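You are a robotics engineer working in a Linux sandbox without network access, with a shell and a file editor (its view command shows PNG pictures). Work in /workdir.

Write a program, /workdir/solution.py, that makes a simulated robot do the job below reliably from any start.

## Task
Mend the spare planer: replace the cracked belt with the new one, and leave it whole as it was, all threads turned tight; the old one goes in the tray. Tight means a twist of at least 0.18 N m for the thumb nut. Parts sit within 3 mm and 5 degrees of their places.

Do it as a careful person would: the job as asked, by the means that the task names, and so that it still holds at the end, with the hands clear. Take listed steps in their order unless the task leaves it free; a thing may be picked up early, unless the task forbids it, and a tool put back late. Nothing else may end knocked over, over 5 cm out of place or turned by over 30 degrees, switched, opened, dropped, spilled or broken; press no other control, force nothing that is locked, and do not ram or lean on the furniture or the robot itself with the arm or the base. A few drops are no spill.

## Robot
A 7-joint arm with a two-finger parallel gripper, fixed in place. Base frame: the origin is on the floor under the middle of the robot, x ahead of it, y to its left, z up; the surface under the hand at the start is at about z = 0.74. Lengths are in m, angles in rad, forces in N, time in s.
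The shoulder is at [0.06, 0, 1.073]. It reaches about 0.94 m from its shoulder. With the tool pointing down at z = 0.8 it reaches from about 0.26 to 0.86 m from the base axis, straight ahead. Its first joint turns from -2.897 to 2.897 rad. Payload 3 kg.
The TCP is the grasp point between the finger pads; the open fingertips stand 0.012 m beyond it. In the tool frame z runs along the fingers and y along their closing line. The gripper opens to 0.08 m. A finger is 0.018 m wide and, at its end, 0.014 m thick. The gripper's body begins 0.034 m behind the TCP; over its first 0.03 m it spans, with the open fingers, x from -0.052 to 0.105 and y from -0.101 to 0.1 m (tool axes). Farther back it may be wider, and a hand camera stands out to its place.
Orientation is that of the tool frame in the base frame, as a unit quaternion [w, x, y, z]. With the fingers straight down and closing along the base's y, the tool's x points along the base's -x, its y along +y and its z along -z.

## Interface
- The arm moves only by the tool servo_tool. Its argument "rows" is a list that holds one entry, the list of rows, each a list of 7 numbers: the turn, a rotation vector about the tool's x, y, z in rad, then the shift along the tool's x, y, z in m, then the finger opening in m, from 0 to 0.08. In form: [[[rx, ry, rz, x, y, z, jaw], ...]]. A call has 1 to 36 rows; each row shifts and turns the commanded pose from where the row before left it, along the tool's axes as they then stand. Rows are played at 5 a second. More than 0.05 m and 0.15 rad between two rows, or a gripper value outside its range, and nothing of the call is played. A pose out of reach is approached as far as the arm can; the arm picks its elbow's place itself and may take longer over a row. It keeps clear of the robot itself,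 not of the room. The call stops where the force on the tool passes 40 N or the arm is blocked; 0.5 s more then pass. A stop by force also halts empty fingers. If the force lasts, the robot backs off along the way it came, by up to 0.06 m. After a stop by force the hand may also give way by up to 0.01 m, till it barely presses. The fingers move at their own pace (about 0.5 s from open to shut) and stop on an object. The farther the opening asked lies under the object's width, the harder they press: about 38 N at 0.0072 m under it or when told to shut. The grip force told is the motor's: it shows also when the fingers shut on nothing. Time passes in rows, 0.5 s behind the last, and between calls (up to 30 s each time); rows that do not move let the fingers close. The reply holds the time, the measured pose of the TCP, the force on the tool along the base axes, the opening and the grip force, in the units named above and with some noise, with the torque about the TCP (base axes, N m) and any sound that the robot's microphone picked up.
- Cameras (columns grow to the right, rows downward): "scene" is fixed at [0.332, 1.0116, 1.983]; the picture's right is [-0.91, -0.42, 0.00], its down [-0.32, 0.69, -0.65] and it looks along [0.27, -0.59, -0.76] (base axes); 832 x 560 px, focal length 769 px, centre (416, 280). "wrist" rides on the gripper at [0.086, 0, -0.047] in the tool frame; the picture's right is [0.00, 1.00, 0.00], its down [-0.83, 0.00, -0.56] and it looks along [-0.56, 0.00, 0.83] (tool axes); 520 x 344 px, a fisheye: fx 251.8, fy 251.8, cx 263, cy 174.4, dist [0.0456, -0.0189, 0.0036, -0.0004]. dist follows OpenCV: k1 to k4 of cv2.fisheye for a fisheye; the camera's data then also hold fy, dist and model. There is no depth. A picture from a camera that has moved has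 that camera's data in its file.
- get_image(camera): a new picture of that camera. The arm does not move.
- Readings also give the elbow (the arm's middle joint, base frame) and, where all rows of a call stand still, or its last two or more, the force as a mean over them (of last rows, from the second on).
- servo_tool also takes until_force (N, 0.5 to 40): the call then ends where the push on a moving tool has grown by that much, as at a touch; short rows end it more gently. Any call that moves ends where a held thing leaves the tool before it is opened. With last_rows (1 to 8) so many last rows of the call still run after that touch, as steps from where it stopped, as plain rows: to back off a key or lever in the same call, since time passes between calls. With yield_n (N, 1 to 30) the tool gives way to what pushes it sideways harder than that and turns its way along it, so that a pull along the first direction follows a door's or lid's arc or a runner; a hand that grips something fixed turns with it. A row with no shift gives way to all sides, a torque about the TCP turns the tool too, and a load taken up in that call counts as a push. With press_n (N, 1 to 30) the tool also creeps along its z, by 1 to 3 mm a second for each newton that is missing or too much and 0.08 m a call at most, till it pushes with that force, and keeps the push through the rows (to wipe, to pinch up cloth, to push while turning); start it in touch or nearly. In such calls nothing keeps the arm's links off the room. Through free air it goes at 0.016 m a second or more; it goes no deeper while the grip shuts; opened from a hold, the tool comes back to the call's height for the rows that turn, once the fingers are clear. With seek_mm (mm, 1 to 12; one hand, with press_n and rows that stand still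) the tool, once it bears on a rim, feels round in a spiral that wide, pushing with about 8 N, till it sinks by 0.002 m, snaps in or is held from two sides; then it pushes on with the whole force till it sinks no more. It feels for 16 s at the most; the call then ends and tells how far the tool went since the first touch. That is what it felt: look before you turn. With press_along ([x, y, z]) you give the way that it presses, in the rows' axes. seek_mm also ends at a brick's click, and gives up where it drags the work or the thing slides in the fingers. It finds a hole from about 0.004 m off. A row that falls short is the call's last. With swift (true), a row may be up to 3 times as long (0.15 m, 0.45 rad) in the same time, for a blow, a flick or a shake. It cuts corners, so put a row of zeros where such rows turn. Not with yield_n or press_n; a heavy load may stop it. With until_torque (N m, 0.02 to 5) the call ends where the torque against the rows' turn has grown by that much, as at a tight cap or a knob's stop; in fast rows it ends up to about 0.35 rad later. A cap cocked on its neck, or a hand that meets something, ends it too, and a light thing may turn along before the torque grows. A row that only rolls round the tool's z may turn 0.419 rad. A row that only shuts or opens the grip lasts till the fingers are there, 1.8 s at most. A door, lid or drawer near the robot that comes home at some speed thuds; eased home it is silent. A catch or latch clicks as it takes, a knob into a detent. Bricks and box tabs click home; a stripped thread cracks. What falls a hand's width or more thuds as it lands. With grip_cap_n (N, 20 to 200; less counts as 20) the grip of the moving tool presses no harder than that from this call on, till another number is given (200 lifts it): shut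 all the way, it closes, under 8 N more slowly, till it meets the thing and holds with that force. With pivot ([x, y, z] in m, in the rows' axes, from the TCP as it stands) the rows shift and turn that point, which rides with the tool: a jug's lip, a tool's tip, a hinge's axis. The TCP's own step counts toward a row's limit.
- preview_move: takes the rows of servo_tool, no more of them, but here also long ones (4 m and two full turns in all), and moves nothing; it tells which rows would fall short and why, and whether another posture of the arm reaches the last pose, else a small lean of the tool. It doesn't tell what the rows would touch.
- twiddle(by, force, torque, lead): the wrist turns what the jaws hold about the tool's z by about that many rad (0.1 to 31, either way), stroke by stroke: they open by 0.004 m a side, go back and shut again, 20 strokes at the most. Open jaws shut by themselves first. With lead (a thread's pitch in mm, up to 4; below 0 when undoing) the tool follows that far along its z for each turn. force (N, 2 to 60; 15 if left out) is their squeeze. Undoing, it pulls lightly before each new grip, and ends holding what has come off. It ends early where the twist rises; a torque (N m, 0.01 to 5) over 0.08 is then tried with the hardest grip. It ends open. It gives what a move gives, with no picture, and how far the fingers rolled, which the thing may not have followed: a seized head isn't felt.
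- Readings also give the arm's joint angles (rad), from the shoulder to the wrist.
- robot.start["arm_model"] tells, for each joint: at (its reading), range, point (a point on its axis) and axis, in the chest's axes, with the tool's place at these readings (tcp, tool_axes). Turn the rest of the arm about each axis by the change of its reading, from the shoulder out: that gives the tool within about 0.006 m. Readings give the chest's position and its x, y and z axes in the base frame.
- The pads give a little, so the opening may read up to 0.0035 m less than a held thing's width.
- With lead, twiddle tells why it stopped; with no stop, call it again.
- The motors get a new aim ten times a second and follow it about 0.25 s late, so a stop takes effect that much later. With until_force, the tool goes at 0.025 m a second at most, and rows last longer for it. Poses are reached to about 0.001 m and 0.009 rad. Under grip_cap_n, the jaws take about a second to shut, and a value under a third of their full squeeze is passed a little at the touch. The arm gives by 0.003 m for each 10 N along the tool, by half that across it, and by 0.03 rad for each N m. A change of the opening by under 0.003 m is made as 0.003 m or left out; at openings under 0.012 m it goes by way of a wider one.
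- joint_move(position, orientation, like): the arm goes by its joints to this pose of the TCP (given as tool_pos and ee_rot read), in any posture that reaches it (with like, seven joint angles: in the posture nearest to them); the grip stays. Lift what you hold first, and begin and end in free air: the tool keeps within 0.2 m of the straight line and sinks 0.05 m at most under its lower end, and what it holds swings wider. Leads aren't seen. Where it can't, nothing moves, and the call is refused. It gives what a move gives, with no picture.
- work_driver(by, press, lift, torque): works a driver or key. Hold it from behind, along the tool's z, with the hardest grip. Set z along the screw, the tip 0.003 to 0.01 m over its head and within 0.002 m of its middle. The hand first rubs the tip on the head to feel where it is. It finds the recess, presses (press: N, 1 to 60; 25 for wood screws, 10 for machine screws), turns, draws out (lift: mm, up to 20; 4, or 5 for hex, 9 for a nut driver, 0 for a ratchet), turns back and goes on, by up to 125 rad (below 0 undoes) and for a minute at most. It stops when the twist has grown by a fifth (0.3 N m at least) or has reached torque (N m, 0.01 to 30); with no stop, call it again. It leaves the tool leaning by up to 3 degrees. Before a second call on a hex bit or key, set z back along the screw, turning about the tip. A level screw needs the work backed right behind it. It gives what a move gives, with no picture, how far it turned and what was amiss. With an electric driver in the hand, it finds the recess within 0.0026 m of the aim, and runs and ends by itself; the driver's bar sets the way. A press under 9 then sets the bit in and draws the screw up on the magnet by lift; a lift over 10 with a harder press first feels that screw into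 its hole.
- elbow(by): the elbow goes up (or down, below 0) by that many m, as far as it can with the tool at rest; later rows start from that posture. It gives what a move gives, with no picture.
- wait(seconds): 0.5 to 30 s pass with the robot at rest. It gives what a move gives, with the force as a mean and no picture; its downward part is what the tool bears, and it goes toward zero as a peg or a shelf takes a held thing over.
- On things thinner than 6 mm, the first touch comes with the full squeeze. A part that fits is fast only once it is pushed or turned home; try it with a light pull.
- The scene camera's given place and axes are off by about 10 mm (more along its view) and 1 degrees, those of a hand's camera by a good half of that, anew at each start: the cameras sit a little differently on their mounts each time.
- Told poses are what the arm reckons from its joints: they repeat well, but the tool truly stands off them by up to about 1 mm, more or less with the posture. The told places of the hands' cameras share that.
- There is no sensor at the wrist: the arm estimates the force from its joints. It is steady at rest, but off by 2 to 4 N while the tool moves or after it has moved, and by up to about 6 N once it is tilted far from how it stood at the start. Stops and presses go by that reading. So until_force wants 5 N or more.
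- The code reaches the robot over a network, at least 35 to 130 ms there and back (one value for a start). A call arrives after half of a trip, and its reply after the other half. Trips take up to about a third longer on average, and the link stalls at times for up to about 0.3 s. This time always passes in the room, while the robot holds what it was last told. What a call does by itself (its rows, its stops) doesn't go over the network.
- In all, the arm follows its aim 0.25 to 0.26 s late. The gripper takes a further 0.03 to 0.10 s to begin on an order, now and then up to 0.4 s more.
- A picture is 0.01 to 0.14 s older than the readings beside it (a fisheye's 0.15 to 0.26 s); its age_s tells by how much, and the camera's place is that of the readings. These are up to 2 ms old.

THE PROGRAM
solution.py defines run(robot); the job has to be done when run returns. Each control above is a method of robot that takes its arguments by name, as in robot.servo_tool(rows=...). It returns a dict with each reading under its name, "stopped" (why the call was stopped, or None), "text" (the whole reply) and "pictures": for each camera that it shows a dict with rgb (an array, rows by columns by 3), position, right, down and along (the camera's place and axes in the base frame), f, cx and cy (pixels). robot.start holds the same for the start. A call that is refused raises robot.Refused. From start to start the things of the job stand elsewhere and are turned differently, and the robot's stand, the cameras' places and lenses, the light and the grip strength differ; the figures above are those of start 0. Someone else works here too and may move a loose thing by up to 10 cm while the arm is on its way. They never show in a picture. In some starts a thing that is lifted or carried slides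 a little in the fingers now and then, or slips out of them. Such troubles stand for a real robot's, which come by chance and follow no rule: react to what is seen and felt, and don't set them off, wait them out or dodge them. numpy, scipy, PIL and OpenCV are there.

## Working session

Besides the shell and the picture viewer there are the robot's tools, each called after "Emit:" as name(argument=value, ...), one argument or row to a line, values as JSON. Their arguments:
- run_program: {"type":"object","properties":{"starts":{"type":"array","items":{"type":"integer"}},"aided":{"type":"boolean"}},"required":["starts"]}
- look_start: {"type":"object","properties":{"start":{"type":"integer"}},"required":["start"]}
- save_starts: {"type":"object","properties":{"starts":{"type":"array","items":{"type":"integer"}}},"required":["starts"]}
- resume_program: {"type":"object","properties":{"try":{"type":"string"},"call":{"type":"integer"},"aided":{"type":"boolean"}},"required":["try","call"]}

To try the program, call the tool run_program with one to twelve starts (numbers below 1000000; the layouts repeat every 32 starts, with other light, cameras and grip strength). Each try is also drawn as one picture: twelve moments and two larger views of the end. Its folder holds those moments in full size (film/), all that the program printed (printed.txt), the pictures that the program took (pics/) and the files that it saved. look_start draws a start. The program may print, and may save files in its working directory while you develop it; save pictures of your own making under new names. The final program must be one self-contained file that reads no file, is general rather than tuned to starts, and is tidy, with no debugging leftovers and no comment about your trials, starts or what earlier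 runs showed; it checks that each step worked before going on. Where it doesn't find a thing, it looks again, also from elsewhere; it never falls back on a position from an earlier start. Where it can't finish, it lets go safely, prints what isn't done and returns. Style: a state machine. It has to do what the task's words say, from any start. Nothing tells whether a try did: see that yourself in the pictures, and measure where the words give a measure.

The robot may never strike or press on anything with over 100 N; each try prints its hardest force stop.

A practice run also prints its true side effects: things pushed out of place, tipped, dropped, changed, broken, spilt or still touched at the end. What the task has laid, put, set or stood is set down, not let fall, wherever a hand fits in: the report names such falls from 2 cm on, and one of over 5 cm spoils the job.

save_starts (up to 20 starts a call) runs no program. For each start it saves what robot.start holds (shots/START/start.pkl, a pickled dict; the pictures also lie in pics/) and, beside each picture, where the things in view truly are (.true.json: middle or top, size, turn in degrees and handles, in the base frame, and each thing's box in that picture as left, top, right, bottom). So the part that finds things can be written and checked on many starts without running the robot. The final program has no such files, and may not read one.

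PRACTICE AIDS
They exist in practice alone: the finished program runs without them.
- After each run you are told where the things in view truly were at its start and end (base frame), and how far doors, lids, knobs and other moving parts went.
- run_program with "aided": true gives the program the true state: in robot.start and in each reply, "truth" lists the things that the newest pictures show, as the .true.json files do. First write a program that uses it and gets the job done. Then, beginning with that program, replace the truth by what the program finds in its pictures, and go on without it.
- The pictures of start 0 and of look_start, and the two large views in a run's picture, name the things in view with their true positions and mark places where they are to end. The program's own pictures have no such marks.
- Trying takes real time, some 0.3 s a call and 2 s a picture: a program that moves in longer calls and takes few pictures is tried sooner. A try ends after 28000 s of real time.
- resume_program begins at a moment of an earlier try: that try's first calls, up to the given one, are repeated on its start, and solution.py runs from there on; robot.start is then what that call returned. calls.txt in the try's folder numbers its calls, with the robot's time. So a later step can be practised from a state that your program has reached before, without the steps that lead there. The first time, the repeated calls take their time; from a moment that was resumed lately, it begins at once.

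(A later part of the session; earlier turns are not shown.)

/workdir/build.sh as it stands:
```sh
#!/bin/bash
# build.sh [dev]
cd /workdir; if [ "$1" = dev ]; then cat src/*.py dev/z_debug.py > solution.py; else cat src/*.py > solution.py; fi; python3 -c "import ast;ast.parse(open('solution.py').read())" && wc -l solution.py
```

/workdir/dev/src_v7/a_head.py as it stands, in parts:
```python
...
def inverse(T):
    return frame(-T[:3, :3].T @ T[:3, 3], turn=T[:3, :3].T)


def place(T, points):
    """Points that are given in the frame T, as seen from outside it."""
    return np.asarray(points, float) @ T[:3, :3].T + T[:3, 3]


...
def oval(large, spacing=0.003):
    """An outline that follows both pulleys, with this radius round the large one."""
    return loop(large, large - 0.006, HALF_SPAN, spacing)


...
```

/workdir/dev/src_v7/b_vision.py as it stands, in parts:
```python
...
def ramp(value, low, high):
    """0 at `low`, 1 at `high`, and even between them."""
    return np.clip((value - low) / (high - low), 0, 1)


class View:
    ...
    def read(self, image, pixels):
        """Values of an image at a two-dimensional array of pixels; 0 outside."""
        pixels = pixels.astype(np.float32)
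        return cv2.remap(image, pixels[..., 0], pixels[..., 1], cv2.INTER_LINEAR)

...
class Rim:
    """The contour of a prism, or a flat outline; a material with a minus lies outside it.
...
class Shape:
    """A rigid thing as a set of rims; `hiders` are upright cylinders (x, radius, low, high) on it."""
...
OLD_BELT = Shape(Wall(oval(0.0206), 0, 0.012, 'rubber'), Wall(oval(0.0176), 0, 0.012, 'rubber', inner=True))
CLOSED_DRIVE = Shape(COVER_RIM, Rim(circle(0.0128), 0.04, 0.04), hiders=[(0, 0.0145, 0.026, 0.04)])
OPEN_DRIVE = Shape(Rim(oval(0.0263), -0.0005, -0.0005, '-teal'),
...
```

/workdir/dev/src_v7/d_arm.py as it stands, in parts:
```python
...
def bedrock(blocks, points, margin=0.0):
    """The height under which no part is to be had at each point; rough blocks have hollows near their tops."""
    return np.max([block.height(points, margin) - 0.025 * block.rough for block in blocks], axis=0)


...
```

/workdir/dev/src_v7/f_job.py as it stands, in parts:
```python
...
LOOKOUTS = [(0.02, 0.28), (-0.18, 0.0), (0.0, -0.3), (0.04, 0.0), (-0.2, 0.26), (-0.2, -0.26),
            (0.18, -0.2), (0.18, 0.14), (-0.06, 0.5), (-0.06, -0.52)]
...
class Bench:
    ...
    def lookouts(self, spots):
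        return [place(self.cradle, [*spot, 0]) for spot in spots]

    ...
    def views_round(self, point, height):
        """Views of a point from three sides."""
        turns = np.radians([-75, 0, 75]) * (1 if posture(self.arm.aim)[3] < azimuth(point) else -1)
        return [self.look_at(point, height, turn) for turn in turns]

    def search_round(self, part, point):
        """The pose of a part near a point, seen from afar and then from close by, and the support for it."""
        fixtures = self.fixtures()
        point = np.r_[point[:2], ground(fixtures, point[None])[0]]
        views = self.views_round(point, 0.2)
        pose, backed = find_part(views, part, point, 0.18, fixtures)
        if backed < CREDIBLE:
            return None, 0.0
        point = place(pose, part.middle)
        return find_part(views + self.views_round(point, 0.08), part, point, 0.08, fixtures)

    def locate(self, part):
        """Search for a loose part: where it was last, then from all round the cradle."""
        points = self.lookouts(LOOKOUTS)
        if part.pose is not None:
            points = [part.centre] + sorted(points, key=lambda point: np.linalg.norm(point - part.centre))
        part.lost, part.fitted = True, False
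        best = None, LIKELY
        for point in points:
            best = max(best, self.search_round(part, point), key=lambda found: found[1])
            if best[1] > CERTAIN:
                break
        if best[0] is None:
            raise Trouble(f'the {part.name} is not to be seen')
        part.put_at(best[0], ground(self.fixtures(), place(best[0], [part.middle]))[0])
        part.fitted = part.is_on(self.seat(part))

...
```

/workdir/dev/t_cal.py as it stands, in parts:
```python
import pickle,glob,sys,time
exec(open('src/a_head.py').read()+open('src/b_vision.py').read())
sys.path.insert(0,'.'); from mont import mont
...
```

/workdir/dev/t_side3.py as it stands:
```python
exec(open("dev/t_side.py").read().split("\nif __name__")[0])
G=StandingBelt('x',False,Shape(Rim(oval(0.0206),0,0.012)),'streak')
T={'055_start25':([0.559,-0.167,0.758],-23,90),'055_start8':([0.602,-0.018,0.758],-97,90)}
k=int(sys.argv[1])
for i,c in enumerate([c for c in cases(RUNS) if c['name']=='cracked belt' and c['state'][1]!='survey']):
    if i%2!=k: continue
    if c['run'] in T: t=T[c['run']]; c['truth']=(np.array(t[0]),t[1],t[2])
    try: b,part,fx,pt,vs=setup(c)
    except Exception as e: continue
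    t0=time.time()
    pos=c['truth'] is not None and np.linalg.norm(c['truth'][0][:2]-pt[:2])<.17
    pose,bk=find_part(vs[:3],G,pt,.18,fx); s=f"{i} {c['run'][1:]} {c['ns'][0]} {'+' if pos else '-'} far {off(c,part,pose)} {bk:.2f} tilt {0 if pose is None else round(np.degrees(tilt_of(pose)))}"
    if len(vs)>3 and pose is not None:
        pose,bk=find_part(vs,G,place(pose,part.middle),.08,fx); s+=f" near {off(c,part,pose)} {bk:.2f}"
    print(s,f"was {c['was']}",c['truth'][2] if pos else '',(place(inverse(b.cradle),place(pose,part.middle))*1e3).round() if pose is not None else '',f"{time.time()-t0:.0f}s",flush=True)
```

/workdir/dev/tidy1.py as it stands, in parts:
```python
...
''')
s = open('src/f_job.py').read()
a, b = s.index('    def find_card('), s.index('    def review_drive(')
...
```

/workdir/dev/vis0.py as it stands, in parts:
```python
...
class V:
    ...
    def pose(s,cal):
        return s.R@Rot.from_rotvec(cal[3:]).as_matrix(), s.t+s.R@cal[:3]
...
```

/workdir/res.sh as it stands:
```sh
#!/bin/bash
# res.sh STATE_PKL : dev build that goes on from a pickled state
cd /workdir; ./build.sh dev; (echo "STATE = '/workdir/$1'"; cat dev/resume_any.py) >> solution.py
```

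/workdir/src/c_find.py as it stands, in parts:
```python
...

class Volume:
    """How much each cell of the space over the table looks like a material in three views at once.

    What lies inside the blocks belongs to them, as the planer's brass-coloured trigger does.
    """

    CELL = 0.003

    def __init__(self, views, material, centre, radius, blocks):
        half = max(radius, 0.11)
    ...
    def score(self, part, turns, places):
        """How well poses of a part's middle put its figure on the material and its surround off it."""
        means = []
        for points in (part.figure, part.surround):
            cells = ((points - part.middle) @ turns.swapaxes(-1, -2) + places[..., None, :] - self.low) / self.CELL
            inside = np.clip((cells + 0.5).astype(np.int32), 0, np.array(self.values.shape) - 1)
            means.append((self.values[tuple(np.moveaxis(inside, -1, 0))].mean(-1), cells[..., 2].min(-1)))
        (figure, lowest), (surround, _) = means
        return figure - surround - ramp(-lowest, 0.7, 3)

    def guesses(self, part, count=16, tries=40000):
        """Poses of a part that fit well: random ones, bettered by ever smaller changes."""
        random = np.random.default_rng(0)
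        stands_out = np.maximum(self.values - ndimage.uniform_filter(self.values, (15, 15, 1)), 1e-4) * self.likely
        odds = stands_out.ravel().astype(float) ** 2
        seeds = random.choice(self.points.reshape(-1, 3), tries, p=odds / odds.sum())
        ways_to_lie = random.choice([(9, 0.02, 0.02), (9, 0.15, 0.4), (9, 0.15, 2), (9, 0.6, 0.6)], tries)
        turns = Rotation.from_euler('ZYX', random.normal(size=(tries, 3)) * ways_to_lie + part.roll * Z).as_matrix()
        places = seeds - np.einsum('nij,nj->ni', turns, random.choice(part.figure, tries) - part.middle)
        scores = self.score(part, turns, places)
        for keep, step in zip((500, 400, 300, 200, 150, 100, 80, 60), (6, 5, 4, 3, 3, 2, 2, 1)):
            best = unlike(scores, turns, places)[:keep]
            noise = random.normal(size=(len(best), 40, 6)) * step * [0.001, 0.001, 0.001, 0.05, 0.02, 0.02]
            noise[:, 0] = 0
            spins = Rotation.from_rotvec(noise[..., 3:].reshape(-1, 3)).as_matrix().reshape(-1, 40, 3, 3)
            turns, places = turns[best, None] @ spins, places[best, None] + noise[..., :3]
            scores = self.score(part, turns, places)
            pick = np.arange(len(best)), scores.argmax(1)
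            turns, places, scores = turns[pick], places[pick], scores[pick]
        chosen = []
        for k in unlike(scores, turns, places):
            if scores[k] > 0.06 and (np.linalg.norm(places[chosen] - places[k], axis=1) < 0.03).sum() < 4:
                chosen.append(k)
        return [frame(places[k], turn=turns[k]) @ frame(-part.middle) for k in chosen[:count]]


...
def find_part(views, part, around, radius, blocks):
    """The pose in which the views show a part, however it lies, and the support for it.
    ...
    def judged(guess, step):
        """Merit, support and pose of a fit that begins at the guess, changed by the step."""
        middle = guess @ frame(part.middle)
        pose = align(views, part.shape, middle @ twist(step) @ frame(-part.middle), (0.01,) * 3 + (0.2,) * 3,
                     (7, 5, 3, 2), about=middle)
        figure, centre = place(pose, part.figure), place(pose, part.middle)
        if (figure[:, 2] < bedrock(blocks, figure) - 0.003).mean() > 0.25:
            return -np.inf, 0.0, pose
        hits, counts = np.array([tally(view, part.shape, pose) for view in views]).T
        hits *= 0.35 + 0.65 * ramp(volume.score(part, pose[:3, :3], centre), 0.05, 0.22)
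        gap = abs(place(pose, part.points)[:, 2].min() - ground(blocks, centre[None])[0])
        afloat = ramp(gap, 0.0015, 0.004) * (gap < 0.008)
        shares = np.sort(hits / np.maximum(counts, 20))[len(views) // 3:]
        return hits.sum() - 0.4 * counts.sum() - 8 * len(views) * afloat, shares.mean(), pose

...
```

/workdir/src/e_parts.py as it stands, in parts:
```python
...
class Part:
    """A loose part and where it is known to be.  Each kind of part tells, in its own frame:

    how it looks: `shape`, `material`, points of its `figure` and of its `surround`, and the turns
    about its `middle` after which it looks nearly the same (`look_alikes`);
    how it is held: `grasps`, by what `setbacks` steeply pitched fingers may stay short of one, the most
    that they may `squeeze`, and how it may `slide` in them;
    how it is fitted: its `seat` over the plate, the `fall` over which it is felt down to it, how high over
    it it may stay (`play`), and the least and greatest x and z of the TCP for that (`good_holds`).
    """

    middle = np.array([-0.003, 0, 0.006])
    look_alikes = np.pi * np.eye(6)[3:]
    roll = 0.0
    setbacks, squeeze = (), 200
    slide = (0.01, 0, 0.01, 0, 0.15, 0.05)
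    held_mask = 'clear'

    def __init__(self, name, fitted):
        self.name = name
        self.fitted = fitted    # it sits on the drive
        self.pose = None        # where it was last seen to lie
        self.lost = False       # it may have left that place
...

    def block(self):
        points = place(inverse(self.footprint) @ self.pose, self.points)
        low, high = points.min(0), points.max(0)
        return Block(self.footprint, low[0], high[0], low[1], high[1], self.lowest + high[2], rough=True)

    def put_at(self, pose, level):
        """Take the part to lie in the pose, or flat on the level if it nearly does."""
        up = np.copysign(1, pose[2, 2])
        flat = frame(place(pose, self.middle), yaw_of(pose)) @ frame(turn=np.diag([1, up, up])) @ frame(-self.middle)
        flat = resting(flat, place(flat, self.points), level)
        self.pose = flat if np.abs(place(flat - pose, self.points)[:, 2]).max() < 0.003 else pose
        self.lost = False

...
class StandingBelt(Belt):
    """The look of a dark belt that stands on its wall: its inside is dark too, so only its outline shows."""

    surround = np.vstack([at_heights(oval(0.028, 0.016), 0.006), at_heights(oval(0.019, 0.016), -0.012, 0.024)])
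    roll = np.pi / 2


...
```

```bash
cd /workdir && python3 - <<'E'
import re
p='src/c_find.py'; s=open(p).read()
s=s.replace("""        return figure - surround - ramp(-lowest, 0.7, 3)
""","""        return figure - surround - ramp(-lowest, 0.7, 3) - (part.stands & (np.abs(turns[..., 2, 2]) > LEVEL_AXIS))
""")
s=s.replace("""        turns = Rotation.from_euler('ZYX', random.normal(size=(tries, 3)) * ways_to_lie + part.roll * Z).as_matrix()
""","""        angles = random.normal(size=(tries, 3)) * ways_to_lie + part.stands * np.pi / 2 * Z
        turns = Rotation.from_euler('ZYX', angles).as_matrix()
""")
s=s.replace("""        if (figure[:, 2] < bedrock(blocks, figure) - 0.003).mean() > 0.25:
""","""        sunk = (figure[:, 2] < bedrock(blocks, figure) - 0.003).mean() > 0.25
        if sunk or (part.stands and abs(pose[2, 2]) > LEVEL_AXIS):
""")
s=s.replace("""class Volume:
""","""LEVEL_AXIS = 0.15        # the axis of a part that stands on its wall rises by no more


class Volume:
""")
open(p,'w').write(s)
p='src/e_parts.py'; s=open(p).read()
s=s.replace("    roll = 0.0\n","    stands = False\n").replace("    roll = np.pi / 2\n","    stands = True\n")
open(p,'w').write(s)
E
./build.sh dev >/dev/null; (python3 dev/t_side3.py 0 > /tmp/s0.txt 2>&1 & python3 dev/t_side3.py 1 > /tmp/s1.txt 2>&1; wait); cat /tmp/s0.txt /tmp/s1.txt | sort -n | cut -c1-150
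```

```text
0 26_start7 136 + far (51, 83) 0.62 tilt 97 near (78, 82) 0.47 was 0.95 0 [ -31. -225.   22.] 4s
1 27_start0 163 + far (158, 87) 0.73 tilt 93 near (20, 89) 0.48 was 0.63 0 [-15.  -9. 177.] 3s
2 27_start0 181 + far (29, 87) 0.49 tilt 87 near (40, 90) 0.31 was 0.57 0 [-21.  28. 176.] 3s
3 27_start0 199 - far (258, 88) 0.44 tilt 88 near (999, 99) 0.00 was 0.39   3s
4 27_start0 217 - far (232, 86) 0.25 tilt 94 near (999, 99) 0.00 was 0.35   2s
5 27_start0 235 - far (247, 86) 0.47 tilt 86 near (257, 85) 0.29 was 0.35  [  77. -217.   45.] 3s
6 27_start0 253 - far (347, 86) 0.59 tilt 86 near (329, 83) 0.26 was 0.32  [ 110. -282.   29.] 3s
7 27_start0 271 - far (210, 85) 0.45 tilt 95 was 0.0  [ 21. 154.  31.] 1s
8 27_start0 280 - far (338, 85) 0.61 tilt 85 near (999, 99) 0.00 was 0.45   2s
9 27_start0 298 - far (999, 99) 0.00 tilt 0 was 0.27   1s
10 27_start0 317 - far (673, 86) 0.58 tilt 94 near (999, 99) 0.00 was 0.36   2s
11 27_start0 336 - far (999, 99) 0.00 tilt 0 was 0.0   1s
12 27_start3 201 + far (196, 75) 0.64 tilt 92 near (302, 75) 0.42 was 0.85 13 [  97. -364.   58.] 3s
13 27_start4 136 - far (999, 99) 0.69 tilt 87 near (999, 99) 0.33 was 0.8  [ -72. -235.   52.] 3s
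14 27_start5 244 + far (33, 56) 0.75 tilt 86 near (999, 99) 0.00 was 0.15 30  2s
15 27_start5 262 + far (226, 56) 0.57 tilt 94 near (236, 60) 0.39 was 0.32 30 [ 113. -294.   26.] 3s
16 27_start5 280 + far (28, 59) 0.54 tilt 89 near (43, 59) 0.36 was 0.28 30 [  14. -165.  131.] 4s
17 27_start5 298 - far (209, 54) 0.60 tilt 96 near (169, 59) 0.36 was 0.29  [  37. -222.   17.] 3s
18 27_start5 316 - far (234, 54) 0.47 tilt 96 near (217, 52) 0.28 was 0.26  [ -58. -292.   22.] 3s
19 27_start5 334 - far (222, 59) 0.51 tilt 89 near (999, 99) 0.00 was 0.46   3s
20 27_start5 352 - far (309, 59) 0.48 tilt 91 near (436, 58) 0.45 was 0.42  [227. 230.  62.] 3s
21 27_start5 371 - far (541, 51) 0.47 tilt 81 near (999, 99) 0.00 was 0.23   2s
22 27_start5 389 - far (319, 60) 0.40 tilt 90 near (357, 54) 0.45 was 0.09  [175. 153.  25.] 3s
23 27_start5 407 - far (364, 59) 0.34 tilt 91 near (999, 99) 0.00 was 0.39   2s
24 27_start5 425 - far (999, 99) 0.00 tilt 0 was 0.0   1s
25 27_start6 132 + far (44, 62) 0.73 tilt 82 near (121, 62) 0.34 was 0.33 20 [  52. -262.   66.] 4s
26 27_start6 150 + far (73, 64) 0.60 tilt 96 was 0.0 20 [  32. -221.   20.] 2s
27 27_start6 159 - far (69, 70) 0.73 tilt 90 near (183, 68) 0.56 was 0.37  [ 109. -309.   29.] 3s
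28 27_start6 177 - far (168, 62) 0.64 tilt 82 was 0.0  [ 110. -282.   28.] 2s
29 27_start6 186 - far (240, 64) 0.46 tilt 96 near (239, 64) 0.34 was 0.38  [-65.  33.  44.] 3s
30 27_start6 204 - far (201, 69) 0.30 tilt 89 near (999, 99) 0.00 was 0.16   2s
31 27_start6 222 - far (170, 62) 0.38 tilt 82 near (999, 99) 0.00 was 0.35   3s
32 27_start6 240 - far (379, 64) 0.51 tilt 84 was 0.0  [-15. 172.  68.] 1s
33 27_start6 249 - far (360, 64) 0.26 tilt 84 was 0.0  [ -3. 156.  32.] 1s
34 27_start6 258 - far (393, 62) 0.53 tilt 98 was 0.0  [ 20. 186.  29.] 1s
35 27_start6 267 - far (593, 69) 0.30 tilt 91 was 0.0  [ 28. 386.  56.] 1s
36 27_start6 618 - far (37, 68) 0.50 tilt 88 near (36, 66) 0.42 was 0.65  [  -5. -198.   26.] 3s
37 27_start8 166 + far (164, 85) 0.77 tilt 95 near (37, 83) 0.35 was 0.68 0 [ 33. -17. 181.] 3s
38 27_start8 184 + far (100, 86) 0.44 tilt 94 near (35, 89) 0.34 was 0.7 0 [ 22. -24. 186.] 3s
39 27_start9 138 + far (126, 59) 0.61 tilt 98 near (6, 66) 0.57 was 0.86 23 [ -52. -286.   29.] 3s
40 28_start0 139 - far (999, 99) 0.42 tilt 94 near (999, 99) 0.30 was 0.96  [-167.  -82.   32.] 3s
41 28_start10 196 + far (26, 66) 0.38 tilt 94 near (12, 62) 0.46 was 0.94 20 [-163.  -88.   30.] 3s
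42 28_start11 139 + far (261, 40) 0.44 tilt 82 near (999, 99) 0.00 was 0.4 138  2s
43 28_start11 157 + far (999, 99) 0.00 tilt 0 was 0.54 138  1s
44 28_start11 175 + far (32, 41) 0.72 tilt 97 near (26, 43) 0.48 was 0.32 138 [-64.   5.  15.] 3s
45 28_start11 193 - far (216, 40) 0.51 tilt 98 near (301, 41) 0.38 was 0.34  [ 122. -242.   34.] 3s
46 28_start11 211 - far (221, 45) 0.66 tilt 93 near (350, 44) 0.36 was 0.6  [  90. -323.   56.] 3s
47 28_start11 229 - far (338, 42) 0.49 tilt 96 near (280, 40) 0.25 was 0.35  [  70. -257.   22.] 3s
48 28_start11 247 - far (329, 42) 0.44 tilt 84 near (999, 99) 0.00 was 0.51   3s
49 28_start11 265 - far (412, 45) 0.27 tilt 87 was 0.0  [260. 217.  54.] 2s
50 28_start11 274 - far (252, 42) 0.30 tilt 84 near (999, 99) 0.00 was 0.44   2s
51 28_start11 293 - far (355, 44) 0.35 tilt 94 near (999, 99) 0.00 was 0.37   3s
52 28_start11 312 - far (999, 99) 0.00 tilt 0 was 0.57   1s
53 28_start11 343 - far (354, 47) 0.27 tilt 91 was 0.0  [  73. -336.   54.] 1s
54 28_start11 741 - far (227, 41) 0.42 tilt 83 near (371, 44) 0.35 was 0.27  [  62. -359.   63.] 3s
55 28_start4 163 - far (999, 99) 0.00 tilt 0 was 1.0   1s
56 28_start4 190 - far (999, 99) 0.30 tilt 85 near (999, 99) 0.37 was 0.99  [-180.   25.   19.] 3s
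57 28_start4 217 - far (999, 99) 0.00 tilt 0 was 0.99   1s
58 28_start4 244 - far (999, 99) 0.48 tilt 89 near (999, 99) 0.68 was 1.0  [-178.    1.   16.] 3s
59 28_start4 275 - far (999, 99) 0.00 tilt 0 was 0.99   1s
60 28_start4 302 - far (999, 99) 0.36 tilt 91 near (999, 99) 0.35 was 0.99  [-165.  -17.   21.] 3s
61 28_start4 329 - far (999, 99) 0.00 tilt 0 was 1.0   1s
62 28_start4 356 - far (999, 99) 0.00 tilt 0 was 0.99   1s
63 28_start4 387 - far (999, 99) 0.44 tilt 90 near (999, 99) 0.32 was 1.0  [-160.   10.   46.] 3s
64 28_start4 414 - far (999, 99) 0.44 tilt 87 near (999, 99) 0.44 was 0.99  [-177.   12.   17.] 3s
65 28_start4 441 - far (999, 99) 0.52 tilt 88 near (999, 99) 0.00 was 0.99   2s
66 28_start5 133 + far (29, 65) 0.36 tilt 83 near (13, 69) 0.29 was 0.91 162 [-229.  -90.   28.] 3s
67 28_start5 176 + far (63, 83) 0.64 tilt 83 near (21, 82) 0.48 was 0.98 180 [   7. -269.   24.] 3s
68 31_start14 139 + far (197, 82) 0.45 tilt 82 near (999, 99) 0.00 was 0.95 0  3s
69 31_start16 133 + far (29, 65) 0.49 tilt 88 near (27, 62) 0.40 was 0.97 23 [-158.  -70.   29.] 3s
70 41_start13 131 + far (232, 88) 0.75 tilt 88 near (228, 89) 0.35 was 0.65 0 [187. 100.  86.] 3s
71 41_start14 139 + far (35, 86) 0.65 tilt 94 near (20, 88) 0.38 was 0.96 0 [-162. -147.   46.] 3s
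72 41_start16 133 + far (23, 63) 0.44 tilt 86 near (40, 63) 0.33 was 0.99 23 [-185.  -59.   23.] 3s
73 45_start18 157 - far (76, 88) 0.35 tilt 92 was 0.0  [-245. -113.   52.] 1s
74 45_start18 166 - far (17, 85) 0.33 tilt 95 was 0.0  [-306. -129.   23.] 1s
75 45_start18 175 - far (284, 85) 0.43 tilt 95 was 0.0  [-62. -23.  89.] 1s
76 45_start18 194 + far (379, 86) 0.37 tilt 94 was 0.0 180 [   2. -352.   32.] 1s
77 45_start18 203 - far (393, 88) 0.56 tilt 92 was 0.0  [  45. -300.   68.] 2s
78 45_start18 212 - far (461, 87) 0.49 tilt 93 was 0.0  [ 117. -310.   19.] 1s
79 45_start18 221 - far (310, 87) 0.19 tilt 93 near (999, 99) 0.00 was 0.25   2s
80 45_start18 240 - far (999, 99) 0.00 tilt 0 was 0.0   1s
81 45_start18 249 - far (451, 87) 0.33 tilt 87 was 0.0  [ 27. 154.  31.] 1s
82 45_start18 259 - far (300, 85) 0.34 tilt 85 was 0.0  [ -73. -321.   19.] 1s
83 45_start18 269 - far (772, 83) 0.27 tilt 97 was 0.0  [ 98. 511.  66.] 1s
84 45_start26 139 + far (150, 88) 0.56 tilt 88 near (46, 83) 0.48 was 0.74 0 [ 14. -45. 176.] 3s
85 55_start21 134 + far (9, 85) 0.32 tilt 95 near (19, 89) 0.29 was 0.92 180 [-188. -161.   44.] 3s
86 55_start22 157 + far (999, 99) 0.00 tilt 0 was 0.99 0  1s
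87 55_start25 142 + far (18, 1) 0.45 tilt 91 was 0.0 90 [-149.  -94.   21.] 1s
88 55_start25 151 + far (21, 8) 0.43 tilt 82 was 0.0 90 [-113.  -99.   25.] 2s
89 55_start25 160 - far (19, 5) 0.73 tilt 85 was 0.0  [-123.  -91.   31.] 1s
90 55_start25 169 - far (202, 4) 0.56 tilt 86 was 0.0  [ -74. -293.   37.] 1s
91 55_start25 178 - far (205, 4) 0.69 tilt 86 was 0.0  [  33. -221.   28.] 1s
92 55_start25 187 - far (216, 3) 0.45 tilt 93 was 0.0  [  48. -218.   21.] 1s
93 55_start25 196 - far (328, 5) 0.36 tilt 85 was 0.0  [ 27. 187.  29.] 1s
94 55_start25 205 - far (337, 3) 0.39 tilt 93 was 0.0  [162.  64.  30.] 1s
95 55_start25 214 - far (329, 1) 0.26 tilt 89 was 0.0  [ 76. 155.  32.] 1s
96 55_start25 224 - far (598, 7) 0.47 tilt 83 was 0.0  [  51. -669.   30.] 1s
97 55_start25 234 - far (383, 3) 0.27 tilt 93 was 0.0  [-40. 269.  65.] 1s
98 55_start7 193 - far (999, 99) 0.59 tilt 96 near (999, 99) 0.39 was 0.76  [ 17.  20. 178.] 3s
99 55_start8 160 + far (2, 1) 0.82 tilt 89 was 0.0 90 [-90.   0.  16.] 1s
100 55_start8 169 + far (2, 0) 0.88 tilt 90 was 0.0 90 [-91.   1.  17.] 1s
101 55_start8 178 + far (43, 3) 0.26 tilt 87 near (1, 0) 0.88 was 0.36 90 [-91.  -0.  18.] 3s
102 55_start8 196 - far (244, 8) 0.72 tilt 82 was 0.0  [  16. -219.   40.] 1s
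103 55_start8 207 - far (240, 4) 0.57 tilt 86 was 0.0  [   6. -220.   28.] 1s
104 55_start8 217 - far (314, 8) 0.32 tilt 98 was 0.0  [ 90. 249.  72.] 2s
105 55_start8 226 - far (280, 5) 0.36 tilt 95 was 0.0  [ 161. -124.   29.] 1s
106 55_start8 235 - far (314, 2) 0.46 tilt 92 near (307, 9) 0.42 was 0.26  [ 62. 265.  16.] 3s
107 55_start8 253 - far (307, 6) 0.31 tilt 96 was 0.0  [-210.  282.   21.] 1s
108 55_start8 263 - far (378, 4) 0.37 tilt 94 was 0.0  [ -75. -377.   58.] 1s
109 55_start8 274 - far (999, 99) 0.00 tilt 0 was 0.0   1s
```

```bash
cd /workdir && python3 - <<'E'
p='src/e_parts.py'; s=open(p).read()
s=s.replace("""    how it looks: `shape`, `material`, points of its `figure` and of its `surround`, and the turns
    about its `middle` after which it looks nearly the same (`look_alikes`);
""","""    how it looks: `shape`, `material`, points of its `figure` and of its `surround`, the turns about its
    `middle` after which it looks nearly the same (`look_alikes`), and whether only where it `stands` on its wall;
""")
s=s.replace("""    def block(self):
        points = place(inverse(self.footprint)""","""    def looks(self):
        \"\"\"What to search for, in turn.\"\"\"
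        return [self]

    def block(self):
        points = place(inverse(self.footprint)""")
s=s.replace("""    def put_at(self, pose, level):
        \"\"\"Both faces of a belt""","""    def looks(self):
        \"\"\"A belt may lie or stand; the way it was last seen comes first.\"\"\"
        looks = [self, StandingBelt(self.name, False, BELT_OUTLINE, self.material)]
        return looks[::-1] if self.pose is not None and abs(self.pose[2, 2]) < LEVEL_AXIS else looks

    def put_at(self, pose, level):
        \"\"\"Both faces of a belt""")
s=s.replace('''"""The look of a dark belt that stands on its wall: its inside is dark too, so only its outline shows."""''',
 '''"""The look of a belt that stands on its wall: its inside is in shade, so only its outline shows."""''')
open(p,'w').write(s)
p='src/b_vision.py'; s=open(p).read()
s=s.replace("CLOSED_DRIVE = Shape(","BELT_OUTLINE = Shape(Rim(oval(0.0206), 0, 0.012))\nCLOSED_DRIVE = Shape(")
open(p,'w').write(s)
p='src/f_job.py'; s=open(p).read()
s=s.replace("""        return find_part(views + self.views_round(point, 0.08), part, point, 0.08, fixtures)
""","""        pose, backed = find_part(views + self.views_round(point, 0.08), part, point, 0.08, fixtures)
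        return pose, backed - 0.1 * part.stands     # a bare outline is borne out more easily
""")
s=s.replace("""        for point in points:
            best = max(best, self.search_round(part, point), key=lambda found: found[1])
""","""        for look, point in product(part.looks(), points):
            best = max(best, self.search_round(look, point), key=lambda found: found[1])
""")
open(p,'w').write(s)
E
ls runs/055_start8/state*; cat dev/resume_any.py; cat dev/z_debug.py | head -80
```

```text
runs/055_start8/state_0000_survey.pkl
runs/055_start8/state_0057_unscrew_nut.pkl
runs/055_start8/state_0071_park_nut.pkl
runs/055_start8/state_0074_unscrew_nut.pkl
runs/055_start8/state_0111_lift_cover.pkl
runs/055_start8/state_0122_park_cover.pkl
runs/055_start8/state_0138_pull_old_belt.pkl
runs/055_start8/state_0151_scrap_old_belt.pkl
runs/055_start8/state_0154_pull_old_belt.pkl
runs/055_start8/state_0288_pull_old_belt.pkl
runs/055_start8/state_0444_pull_old_belt.pkl
runs/055_start8/state_0580_pull_old_belt.pkl
runs/055_start8/state_0706_pull_old_belt.pkl
runs/055_start8/state_0852_pull_old_belt.pkl
runs/055_start8/state_0988_pull_old_belt.pkl

def _view(path, mount, gains):
    d, _, pose, opening, _ = pickle.load(open(path, 'rb')); d = dict(d); d['rgb'] = cv2.imdecode(d['rgb'], 1)
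    return View(d, mount, gains, pose, opening)
def run(robot):
    import glob
    j = Job(Spy(robot)); s = pickle.load(open(STATE, 'rb'))
    j.drive, j.tray, j.card, j.arm.mount = s['drive'], s['tray'], s['card'], s['mount']
    for p, (pose, lost, fitted, grip) in zip(j.parts, s['parts']):
        p.pose, p.lost, p.fitted, p.grip = pose, lost, fitted, grip
    folder = STATE.rsplit('/', 1)[0]
    files = sorted(glob.glob(folder + '/view_*.pkl'))
    first = int(sorted(glob.glob(folder + '/state_*unscrew_nut.pkl'))[0].split('state_')[1][:4])
    early = [f for f in files if int(f[-8:-4]) <= first]
    j.arm.gains = colour_gains([_view(f, s['mount'], np.ones(3)) for f in early[1:9]], place(j.cradle, grid(-0.26, -0.14, -0.16, 0.16, 0)))
    j.table_view = _view(early[-2], s['mount'], j.arm.gains)
    j.arm.jaw = s['jaw']
    begin = State[STATE.split('state_')[1][5:-4].upper()]
    Job.survey = lambda self: begin
    try: j.run()
    except Exception:
        log(traceback.format_exc()); raise


# ======== dev only
import pickle, time, traceback
np.set_printoptions(legacy='1.25', suppress=True, linewidth=250)
_log = None
def log(*a):
    global _log
    if _log is None: _log = open('log.txt', 'w')
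    print(*a, file=_log, flush=True)
def _f(T): return f"[{T[0,3]*1e3:.1f} {T[1,3]*1e3:.1f} {T[2,3]*1e3:.1f} yaw {np.degrees(yaw_of(T)):.1f} tilt {np.degrees(tilt_of(T)):.1f}]" if T is not None else None
def _t(T):
    p = posture(T); return f"[{p[0]*1e3:.1f} {p[1]*1e3:.1f} {p[2]*1e3:.1f} yaw {np.degrees(p[3]):.1f} lean {np.degrees(p[4:]).round(1)}]"
class Spy:
    def __init__(s, r): s.r = r; s.start = r.start; s.Refused = r.Refused; s.n = 0; s.truth = {}
    def __getattr__(s, name):
        def call(**k):
            rep = getattr(s.r, name)(**k); s.n += 1
            if 'truth' in rep:
                s.truth = {t['name']: t for t in rep['truth']}
            if name == 'get_image':
                log(f'  #{s.n} pic', [(n, t['centre'], t.get('yaw'), t.get('tilt')) for n, t in s.truth.items() if n in ('belt', 'cracked belt', 'belt cover', 'thumb nut')] or '')
            elif name == 'preview_move':
                if 'short' in rep['text']: log(f'  #{s.n} preview', rep['text'][:200])
            else:
                extra = [l[:170] for l in rep['text'].split('\n') if not l.startswith(('elbow', 'chest', 'time_s', 'tool_pos', 'ee_rot', 'force', 'mean f', 'ft_t', 'opening', 'finger_f', 'joint'))]
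                opt = {a: b for a, b in k.items() if a != 'rows'}
                if name != 'wait' or extra: log(f"  #{s.n} {name[:5]} {len(k['rows'][0]) if 'rows' in k else ''} {opt or ''} t={rep['time_s']} p={rep['tool_pos']} F={rep['force']} w={rep['opening']} q3={rep['joint angles'][2]:.2f} q7={rep['joint angles'][6]:.2f}", *extra)
            return rep
        return call
def _tr(s, p):
    t = s.robot.truth.get('belt' if p is s.new_belt else p.name)
    if t is None: return 'no truth'
    mid = p.middle if p is not s.nut else np.array([0, 0, .0075])
    return f"TRUTH off {((place(p.pose, mid) - t['centre']) * 1e3).round().astype(int)} tilt {t.get('tilt')} in cradle {(place(inverse(s.cradle), t['centre']) * 1e3).round().astype(int)}"
def _wrap(cls, name, show):
    old = getattr(cls, name)
    def new(self, *a, **k):
        try: r = old(self, *a, **k)
        except Trouble as e:
            log(f'! {name}: {e}'); raise
        log(f'> {name}', show(self, r, *a)); return r
    setattr(cls, name, new)
_fit = fit
_last = [0]
def fit(*a, **k):
    r = _fit(*a, **k); _last[0] = round(r[1], 2); return r
_wrap(Bench, 'find_planer', lambda s, r: _f(s.drive))
_wrap(Bench, 'calibrate_camera', lambda s, r: (_f(s.drive), (untwist(s.arm.mount) * [1e3, 1e3, 1e3, 57.3, 57.3, 57.3]).round(1)))
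_wrap(Bench, 'find_card', lambda s, r: _f(s.card))
_wrap(Bench, 'find_tray', lambda s, r: _f(s.tray))
_wrap(Bench, 'review_drive', lambda s, r, v: (_f(s.drive), _last[0]))
_wrap(Bench, 'locate', lambda s, r, p: (p.name, _f(p.pose), p.fitted, _tr(s, p)))
_wrap(Bench, 'search_round', lambda s, r, p, at: (p.name, s.robot.n, (place(inverse(s.cradle), at)[:2] * 1e3).round(), _f(r[0]), round(r[1], 2)))
_wrap(Bench, 'review', lambda s, r, p: (p.name, _f(p.pose), _last[0], _tr(s, p)))
_wrap(Bench, 'inspect', lambda s, r, p: (p.name, 'tool on part', _t(inverse(p.grip)), 'part', _f(s.arm.pose @ p.grip), round(support([r], p.shape, r.tool @ p.grip, p.held_mask), 2)))
_wrap(Bench, 'is_seated', lambda s, r, p: (p.name, r, _f(p.pose), _f(s.seat(p))))
_wrap(Bench, 'choose', lambda s, r, *a: (_t(r[0]), round(stretch(r[0]), 3), getattr(r[1], 'cost', '')))
_wrap(Bench, 'clings', lambda s, r, p, g: (p.name, r))
_wrap(Bench, 'put_on', lambda s, r, p: (p.name, round(r * 1e3, 1)))
def _state(name):
    old = getattr(Job, name)
    def new(self):
        log(f'=== {name} (call {self.robot.n}, cpu {time.process_time():.0f})')
        pickle.dump(self.snapshot(), open(f'state_{self.robot.n:04d}_{name}.pkl', 'wb'))
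        return old(self)
    setattr(Job, name, new)
def _snap(s):
    return dict(drive=s.drive, tray=s.tray, card=s.card, mount=s.arm.mount, parts=[(p.pose, p.lost, p.fitted, p.grip) for p in s.parts], held=None if s.held is None else s.parts.index(s.held), jaw=s.arm.jaw)
Job.snapshot = _snap
for _s in list(State)[:-1]: _state(_s.name.lower())
_look = Arm.look
def _keep(self):
    self.settle(self.robot.wait(seconds=0.5))
    picture = self.robot.get_image(camera='wrist')['pictures']['wrist']
    d = dict(picture); d['rgb'] = cv2.imencode('.png', np.asarray(picture['rgb'], np.uint8))[1]
    pickle.dump((d, self.mount, self.pose, self.opening, self.robot.truth), open(f'view_{self.robot.n:04d}.pkl', 'wb'))
    return View(picture, self.mount, self.gains, self.pose, self.opening)
Arm.look = _keep
def run(robot):
```

```bash
cd /workdir && ./res.sh runs/055_start8/state_0154_pull_old_belt.pkl && sed -n 148,158p runs/055_start8/calls.txt | cut -c1-150
```

```text
2181 solution.py
148 384.6 s servo_tool
149 385.4 s servo_tool
150 387.1 s servo_tool
151 388.0 s servo_tool
152 388.2 s preview_move
153 389.8 s servo_tool
154 391.3 s servo_tool
155 394.9 s servo_tool
156 395.9 s wait
157 395.9 s get_image
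158 399.8 s servo_tool
```

Emit:
resume_program(
  try="055_start8",
  call=154,
  aided=true,
)

```text
start 8: the program ran to its end; ended at 1592 s after 627 calls; force stops 0; side effects: none; picture: runs/056_start8/film.png
truly, at the start (base frame, m): belt middle [0.77, 0.27, 0.746], turned 111.0 degrees; belt cover middle [0.694, -0.02, 0.908], turned -76.0 degrees; thumb nut middle [0.693, -0.017, 0.928], turned -90.0 degrees; service scrap top [0.718, -0.31, 0.744], turned -88.0 degrees
truly, at the end (base frame, m): belt cover middle [0.694, -0.019, 0.908], turned -76.0 degrees; thumb nut middle [0.693, -0.016, 0.928], turned -113.0 degrees; cracked belt middle [0.73, -0.31, 0.75], turned -29.0 degrees; service scrap top [0.718, -0.31, 0.744], turned -88.0 degrees; spare planer middle [0.742, -0.034, 0.846], turned -90.0 degrees
Trouble in "take the new belt": the fingers have not got the new belt
The planer has its new belt.
```

```bash
cd /workdir; grep -E '^(===|!|> (locate|search_round|choose|review |inspect))' runs/056_start8/log.txt | cut -c1-190 | head -120
```

```text
=== pull_old_belt (call 0, cpu 1)
> search_round ('cracked belt', 12, array([-52., -28.]), None, 0.0)
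> search_round ('cracked belt', 21, array([40., -0.]), None, 0.0)
> search_round ('cracked belt', 39, array([-180.,   -0.]), '[619.6 14.9 740.7 yaw 85.1 tilt 6.2]', 0.36)
> search_round ('cracked belt', 60, array([-200., -260.]), None, 0.0)
> search_round ('cracked belt', 70, array([  -0., -300.]), None, 0.0)
> search_round ('cracked belt', 79, array([180., 140.]), None, 0.0)
> search_round ('cracked belt', 88, array([ 180., -200.]), None, 0.0)
> search_round ('cracked belt', 97, array([ 20., 280.]), None, 0.0)
> search_round ('cracked belt', 115, array([-200.,  260.]), None, 0.0)
> search_round ('cracked belt', 125, array([ -60., -520.]), None, 0.0)
> search_round ('cracked belt', 135, array([-60., 500.]), None, 0.0)
> search_round ('cracked belt', 153, array([-52., -28.]), '[596.9 -13.7 757.5 yaw 83.0 tilt 90.1]', 0.79)
> locate ('cracked belt', '[608.8 -15.2 757.5 yaw 83.0 tilt 89.9]', False, 'TRUTH off [1 1 0] tilt 90 in cradle [-91  -1  18]')
! choose: there is no way for the hand to get there
> choose ('[594.9 -54.2 793.4 yaw 15.0 lean [  6.5 -24.1]]', 0.396, 1.8726646259971647)
> search_round ('cracked belt', 175, array([-91.,  -0.]), '[608.7 -15.1 757.7 yaw 83.1 tilt 89.9]', 0.85)
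> locate ('cracked belt', '[608.7 -15.1 757.7 yaw 83.1 tilt 89.9]', False, 'TRUTH off [0 1 0] tilt 90 in cradle [-91  -1  18]')
> review ('cracked belt', '[608.7 -15.1 757.7 yaw 83.1 tilt 89.9]', 0.4, 'TRUTH off [0 1 0] tilt 90 in cradle [-91  -1  18]')
! choose: there is no way for the hand to get there
> choose ('[594.8 -54.4 793.3 yaw 15.0 lean [  6.5 -24.1]]', 0.396, 1.8726646259971647)
> search_round ('cracked belt', 203, array([-204.,   -0.]), None, 0.0)
> search_round ('cracked belt', 212, array([-180.,   -0.]), None, 0.0)
> search_round ('cracked belt', 230, array([40., -0.]), '[632.0 64.6 780.6 yaw -92.3 tilt 88.3]', 0.27)
> search_round ('cracked belt', 248, array([-200., -260.]), '[733.3 -228.0 772.7 yaw 1.7 tilt 84.7]', 0.37)
> search_round ('cracked belt', 257, array([-200.,  260.]), None, 0.0)
> search_round ('cracked belt', 267, array([ 20., 280.]), None, 0.0)
> search_round ('cracked belt', 286, array([  -0., -300.]), '[706.7 -233.6 785.9 yaw 0.1 tilt 85.2]', 0.22)
> search_round ('cracked belt', 304, array([180., 140.]), '[848.2 40.1 768.9 yaw -90.1 tilt 88.0]', 0.29)
> search_round ('cracked belt', 322, array([ 180., -200.]), '[780.0 -319.6 780.6 yaw 119.6 tilt 85.0]', 0.43)
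> search_round ('cracked belt', 332, array([-60., 500.]), None, 0.0)
> search_round ('cracked belt', 342, array([ -60., -520.]), None, 0.0)
> search_round ('cracked belt', 360, array([-204.,   -0.]), '[579.4 -11.4 751.7 yaw 78.5 tilt 179.8]', 0.9)
> locate ('cracked belt', '[579.4 -11.4 740.0 yaw 78.5 tilt 0.0]', False, 'TRUTH off [0 1 0] tilt 180 in cradle [-114    2    6]')
> choose ('[556.9 -4.1 756.0 yaw 18.5 lean [ 0. -0.]]', 0.423, 2.2667160902006933)
> review ('cracked belt', '[579.2 -11.5 740.0 yaw 78.6 tilt 0.0]', 1.0, 'TRUTH off [0 1 0] tilt 180 in cradle [-114    2    6]')
> search_round ('cracked belt', 388, array([-209.,    2.]), '[517.2 -24.3 739.6 yaw 33.7 tilt 0.1]', 0.98)
> locate ('cracked belt', '[517.2 -24.4 740.0 yaw 33.7 tilt 0.0]', False, 'TRUTH off [0 1 0] tilt 180 in cradle [-178  -10    6]')
> choose ('[524.0 -2.1 754.5 yaw 29.4 lean [ 0. -0.]]', 0.392, 5.657105692723112e-06)
> review ('cracked belt', '[516.7 -24.3 740.0 yaw 33.6 tilt 0.0]', 0.87, 'TRUTH off [-1  1  0] tilt 180 in cradle [-178  -10    6]')
=== scrap_old_belt (call 398, cpu 81)
> choose ('[704.2 -313.0 758.5 yaw 147.6 lean [ 0. -0.]]', 0.637, '')
> inspect ('cracked belt', 'tool on part', '[17.3 14.8 14.3 yaw 355.2 lean [0.1 0.8]]', 'part', '[725.3 -308.1 784.4 yaw 152.1 tilt 0.6]', 0.91)
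> choose ('[704.8 -313.4 758.3 yaw 147.0 lean [-0.5 -0.7]]', 0.635, '')
> review ('cracked belt', '[727.6 -308.6 744.0 yaw 150.9 tilt 0.0]', 0.96, 'TRUTH off [0 0 0] tilt 180 in cradle [  36 -293   10]')
=== take_new_belt (call 416, cpu 82)
> choose ('[763.9 245.6 754.5 yaw -64.6 lean [ 0. -0.]]', 0.667, 5.657105692723112e-06)
> review ('new belt', '[771.0 267.5 740.0 yaw -68.9 tilt 0.0]', 0.92, 'TRUTH off [0 0 0] tilt 0 in cradle [ 77 287   6]')
=== take_new_belt (call 434, cpu 82)
> search_round ('new belt', 452, array([ 77., 287.]), '[794.7 315.7 739.9 yaw -72.2 tilt 0.9]', 0.9)
> locate ('new belt', '[794.8 315.7 740.0 yaw -72.2 tilt 0.0]', False, 'TRUTH off [0 1 0] tilt 0 in cradle [102 335   6]')
> choose ('[786.2 294.0 754.5 yaw -68.0 lean [ 0. -0.]]', 0.704, 5.657105692723112e-06)
> review ('new belt', '[795.0 315.5 740.0 yaw -72.4 tilt 0.0]', 0.92, 'TRUTH off [0 0 0] tilt 0 in cradle [102 335   6]')
=== fit_new_belt (call 462, cpu 88)
> inspect ('new belt', 'tool on part', '[16.5 -14.9 13.9 yaw 4.3 lean [ 0.  -0.1]]', 'part', '[692.5 -14.4 942.6 yaw 104.0 tilt 0.3]', 0.99)
=== take_cover (call 482, cpu 89)
> choose ('[525.3 -149.0 759.0 yaw 31.6 lean [ 0. -0.]]', 0.415, 5.65757667338389e-06)
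> review ('belt cover', '[528.1 -147.2 740.0 yaw 31.7 tilt 0.0]', 0.93, 'TRUTH off [0 1 0] tilt 0 in cradle [-167 -133   12]')
=== fit_cover (call 492, cpu 89)
> inspect ('belt cover', 'tool on part', '[-3.5 0.0 19.0 yaw 360.1 lean [0.  0.1]]', 'part', '[694.0 -16.4 943.5 yaw 103.9 tilt 0.1]', 0.8)
=== take_nut (call 512, cpu 89)
> choose ('[445.8 -108.5 756.7 yaw 66.7 lean [-45.   19.4]]', 0.396, 23.02540585470682)
> review ('thumb nut', '[445.7 -108.9 755.0 yaw -143.4 tilt 180.0]', 1.0, 'TRUTH off [0 0 1] tilt 180 in cradle [-247  -95    7]')
> choose ('[523.2 -34.1 757.0 yaw 59.6 lean [ 20.7 -12.1]]', 0.372, '')
> inspect ('thumb nut', 'tool on part', '[-0.2 0.1 -1.8 yaw 330.0 lean [ -64.8 -112.3]]', 'part', '[524.3 -33.4 795.9 yaw 174.2 tilt 105.7]', 0.68)
> choose ('[523.1 -34.2 756.9 yaw 59.6 lean [ 20.7 -12.1]]', 0.372, '')
> search_round ('thumb nut', 552, array([-165.,  -10.]), '[519.1 -33.6 751.5 yaw -32.5 tilt 90.5]', 0.84)
> locate ('thumb nut', '[519.1 -33.6 751.5 yaw 147.3 tilt 90.5]', False, 'TRUTH off [ 0  1 -1] tilt 90 in cradle [-171  -13   12]')
> choose ('[524.3 -25.6 756.9 yaw 57.3 lean [0. 0.]]', 0.392, 14.401038665940808)
> review ('thumb nut', '[519.0 -32.8 751.5 yaw 146.6 tilt 90.5]', 0.91, 'TRUTH off [ 0  1 -1] tilt 90 in cradle [-171  -13   12]')
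> choose ('[527.1 -27.4 758.1 yaw 59.6 lean [ 27.6 -16.2]]', 0.372, '')
> inspect ('thumb nut', 'tool on part', '[0.0 5.8 9.6 yaw 270.0 lean [-90.2  -0. ]]', 'part', '[524.7 -31.5 788.4 yaw 149.5 tilt 58.2]', 0.49)
> choose ('[527.1 -27.5 758.4 yaw 59.6 lean [ 27.6 -16.2]]', 0.371, '')
> search_round ('thumb nut', 593, array([-165.,  -10.]), '[522.0 -34.4 740.0 yaw 156.4 tilt 0.2]', 0.96)
> locate ('thumb nut', '[522.0 -34.5 740.0 yaw -52.4 tilt 0.0]', False, 'TRUTH off [0 1 0] tilt 0 in cradle [-171  -20    7]')
> choose ('[522.0 -34.5 755.0 yaw 37.6 lean [ 0. -0.]]', 0.391, 5.657105692723112e-06)
> review ('thumb nut', '[522.1 -34.4 740.0 yaw -52.4 tilt 0.0]', 0.98, 'TRUTH off [0 1 0] tilt 0 in cradle [-171  -20    7]')
=== start_nut (call 604, cpu 104)
> inspect ('thumb nut', 'tool on part', '[0.0 0.0 16.0 yaw 90.0 lean [-0.7 -0. ]]', 'part', '[693.7 -16.1 958.6 yaw -90.2 tilt 1.0]', 0.64)
=== tighten_nut (call 610, cpu 104)
```

View /workdir/runs/056_start8/film.png

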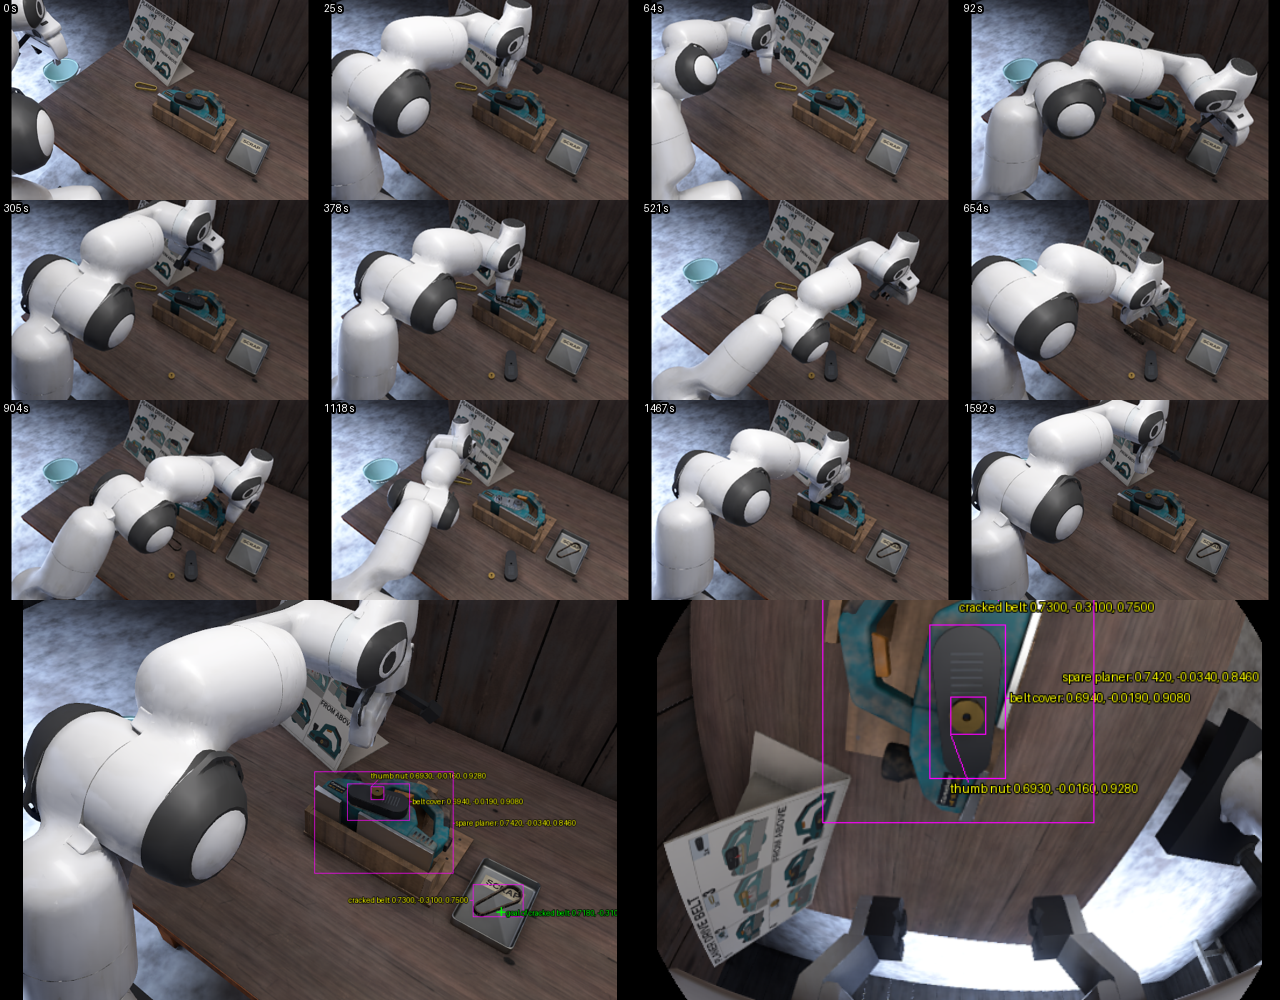

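```bash
cd /workdir && python3 - <<'E'
p='src/e_parts.py'; s=open(p).read()
old=s[s.index('        """A belt may lie or stand;'):s.index('    def put_at(self, pose, level):\n        """Both faces')]
s=s.replace(old,'''        """A belt is first sought lying, unless it is known to stand."""
        looks = [self, StandingBelt(self.name, False, BELT_OUTLINE, self.material)]
        stands = not self.lost and self.pose is not None and abs(self.pose[2, 2]) < LEVEL_AXIS
        return looks[::-1] if stands else looks

''')
open(p,'w').write(s)
p='src/f_job.py'; s=open(p).read()
s=s.replace("""        points = self.lookouts(LOOKOUTS)
        if part.pose is not None:""","""        looks, points = part.looks(), self.lookouts(LOOKOUTS)
        if part.pose is not None:""").replace("product(part.looks(), points)","product(looks, points)")
open(p,'w').write(s)
E
./res.sh runs/055_start25/state_0127_pull_old_belt.pkl
```

```text
2182 solution.py
```

Emit:
resume_program(
  try="055_start25",
  call=127,
  aided=true,
)

```text
start 25: the program ran to its end; ended at 2221 s after 978 calls; force stops 0; side effects: none; picture: runs/057_start25/film.png
truly, at the start (base frame, m): belt middle [0.7, 0.171, 0.746], turned -93.0 degrees; belt cover middle [0.694, -0.07, 0.908], turned -76.0 degrees; thumb nut middle [0.693, -0.067, 0.928], turned -90.0 degrees; service scrap top [0.718, -0.36, 0.744], turned -88.0 degrees
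truly, at the end (base frame, m): belt cover middle [0.693, -0.071, 0.908], turned -76.0 degrees; thumb nut middle [0.692, -0.068, 0.928], turned 35.0 degrees; cracked belt middle [0.709, -0.379, 0.75], turned 3.0 degrees; service scrap top [0.718, -0.36, 0.744], turned -88.0 degrees; spare planer middle [0.741, -0.085, 0.846], turned -90.0 degrees
Trouble in "take off the cracked belt": the cracked belt is not to be seen
The planer has its new belt.
```

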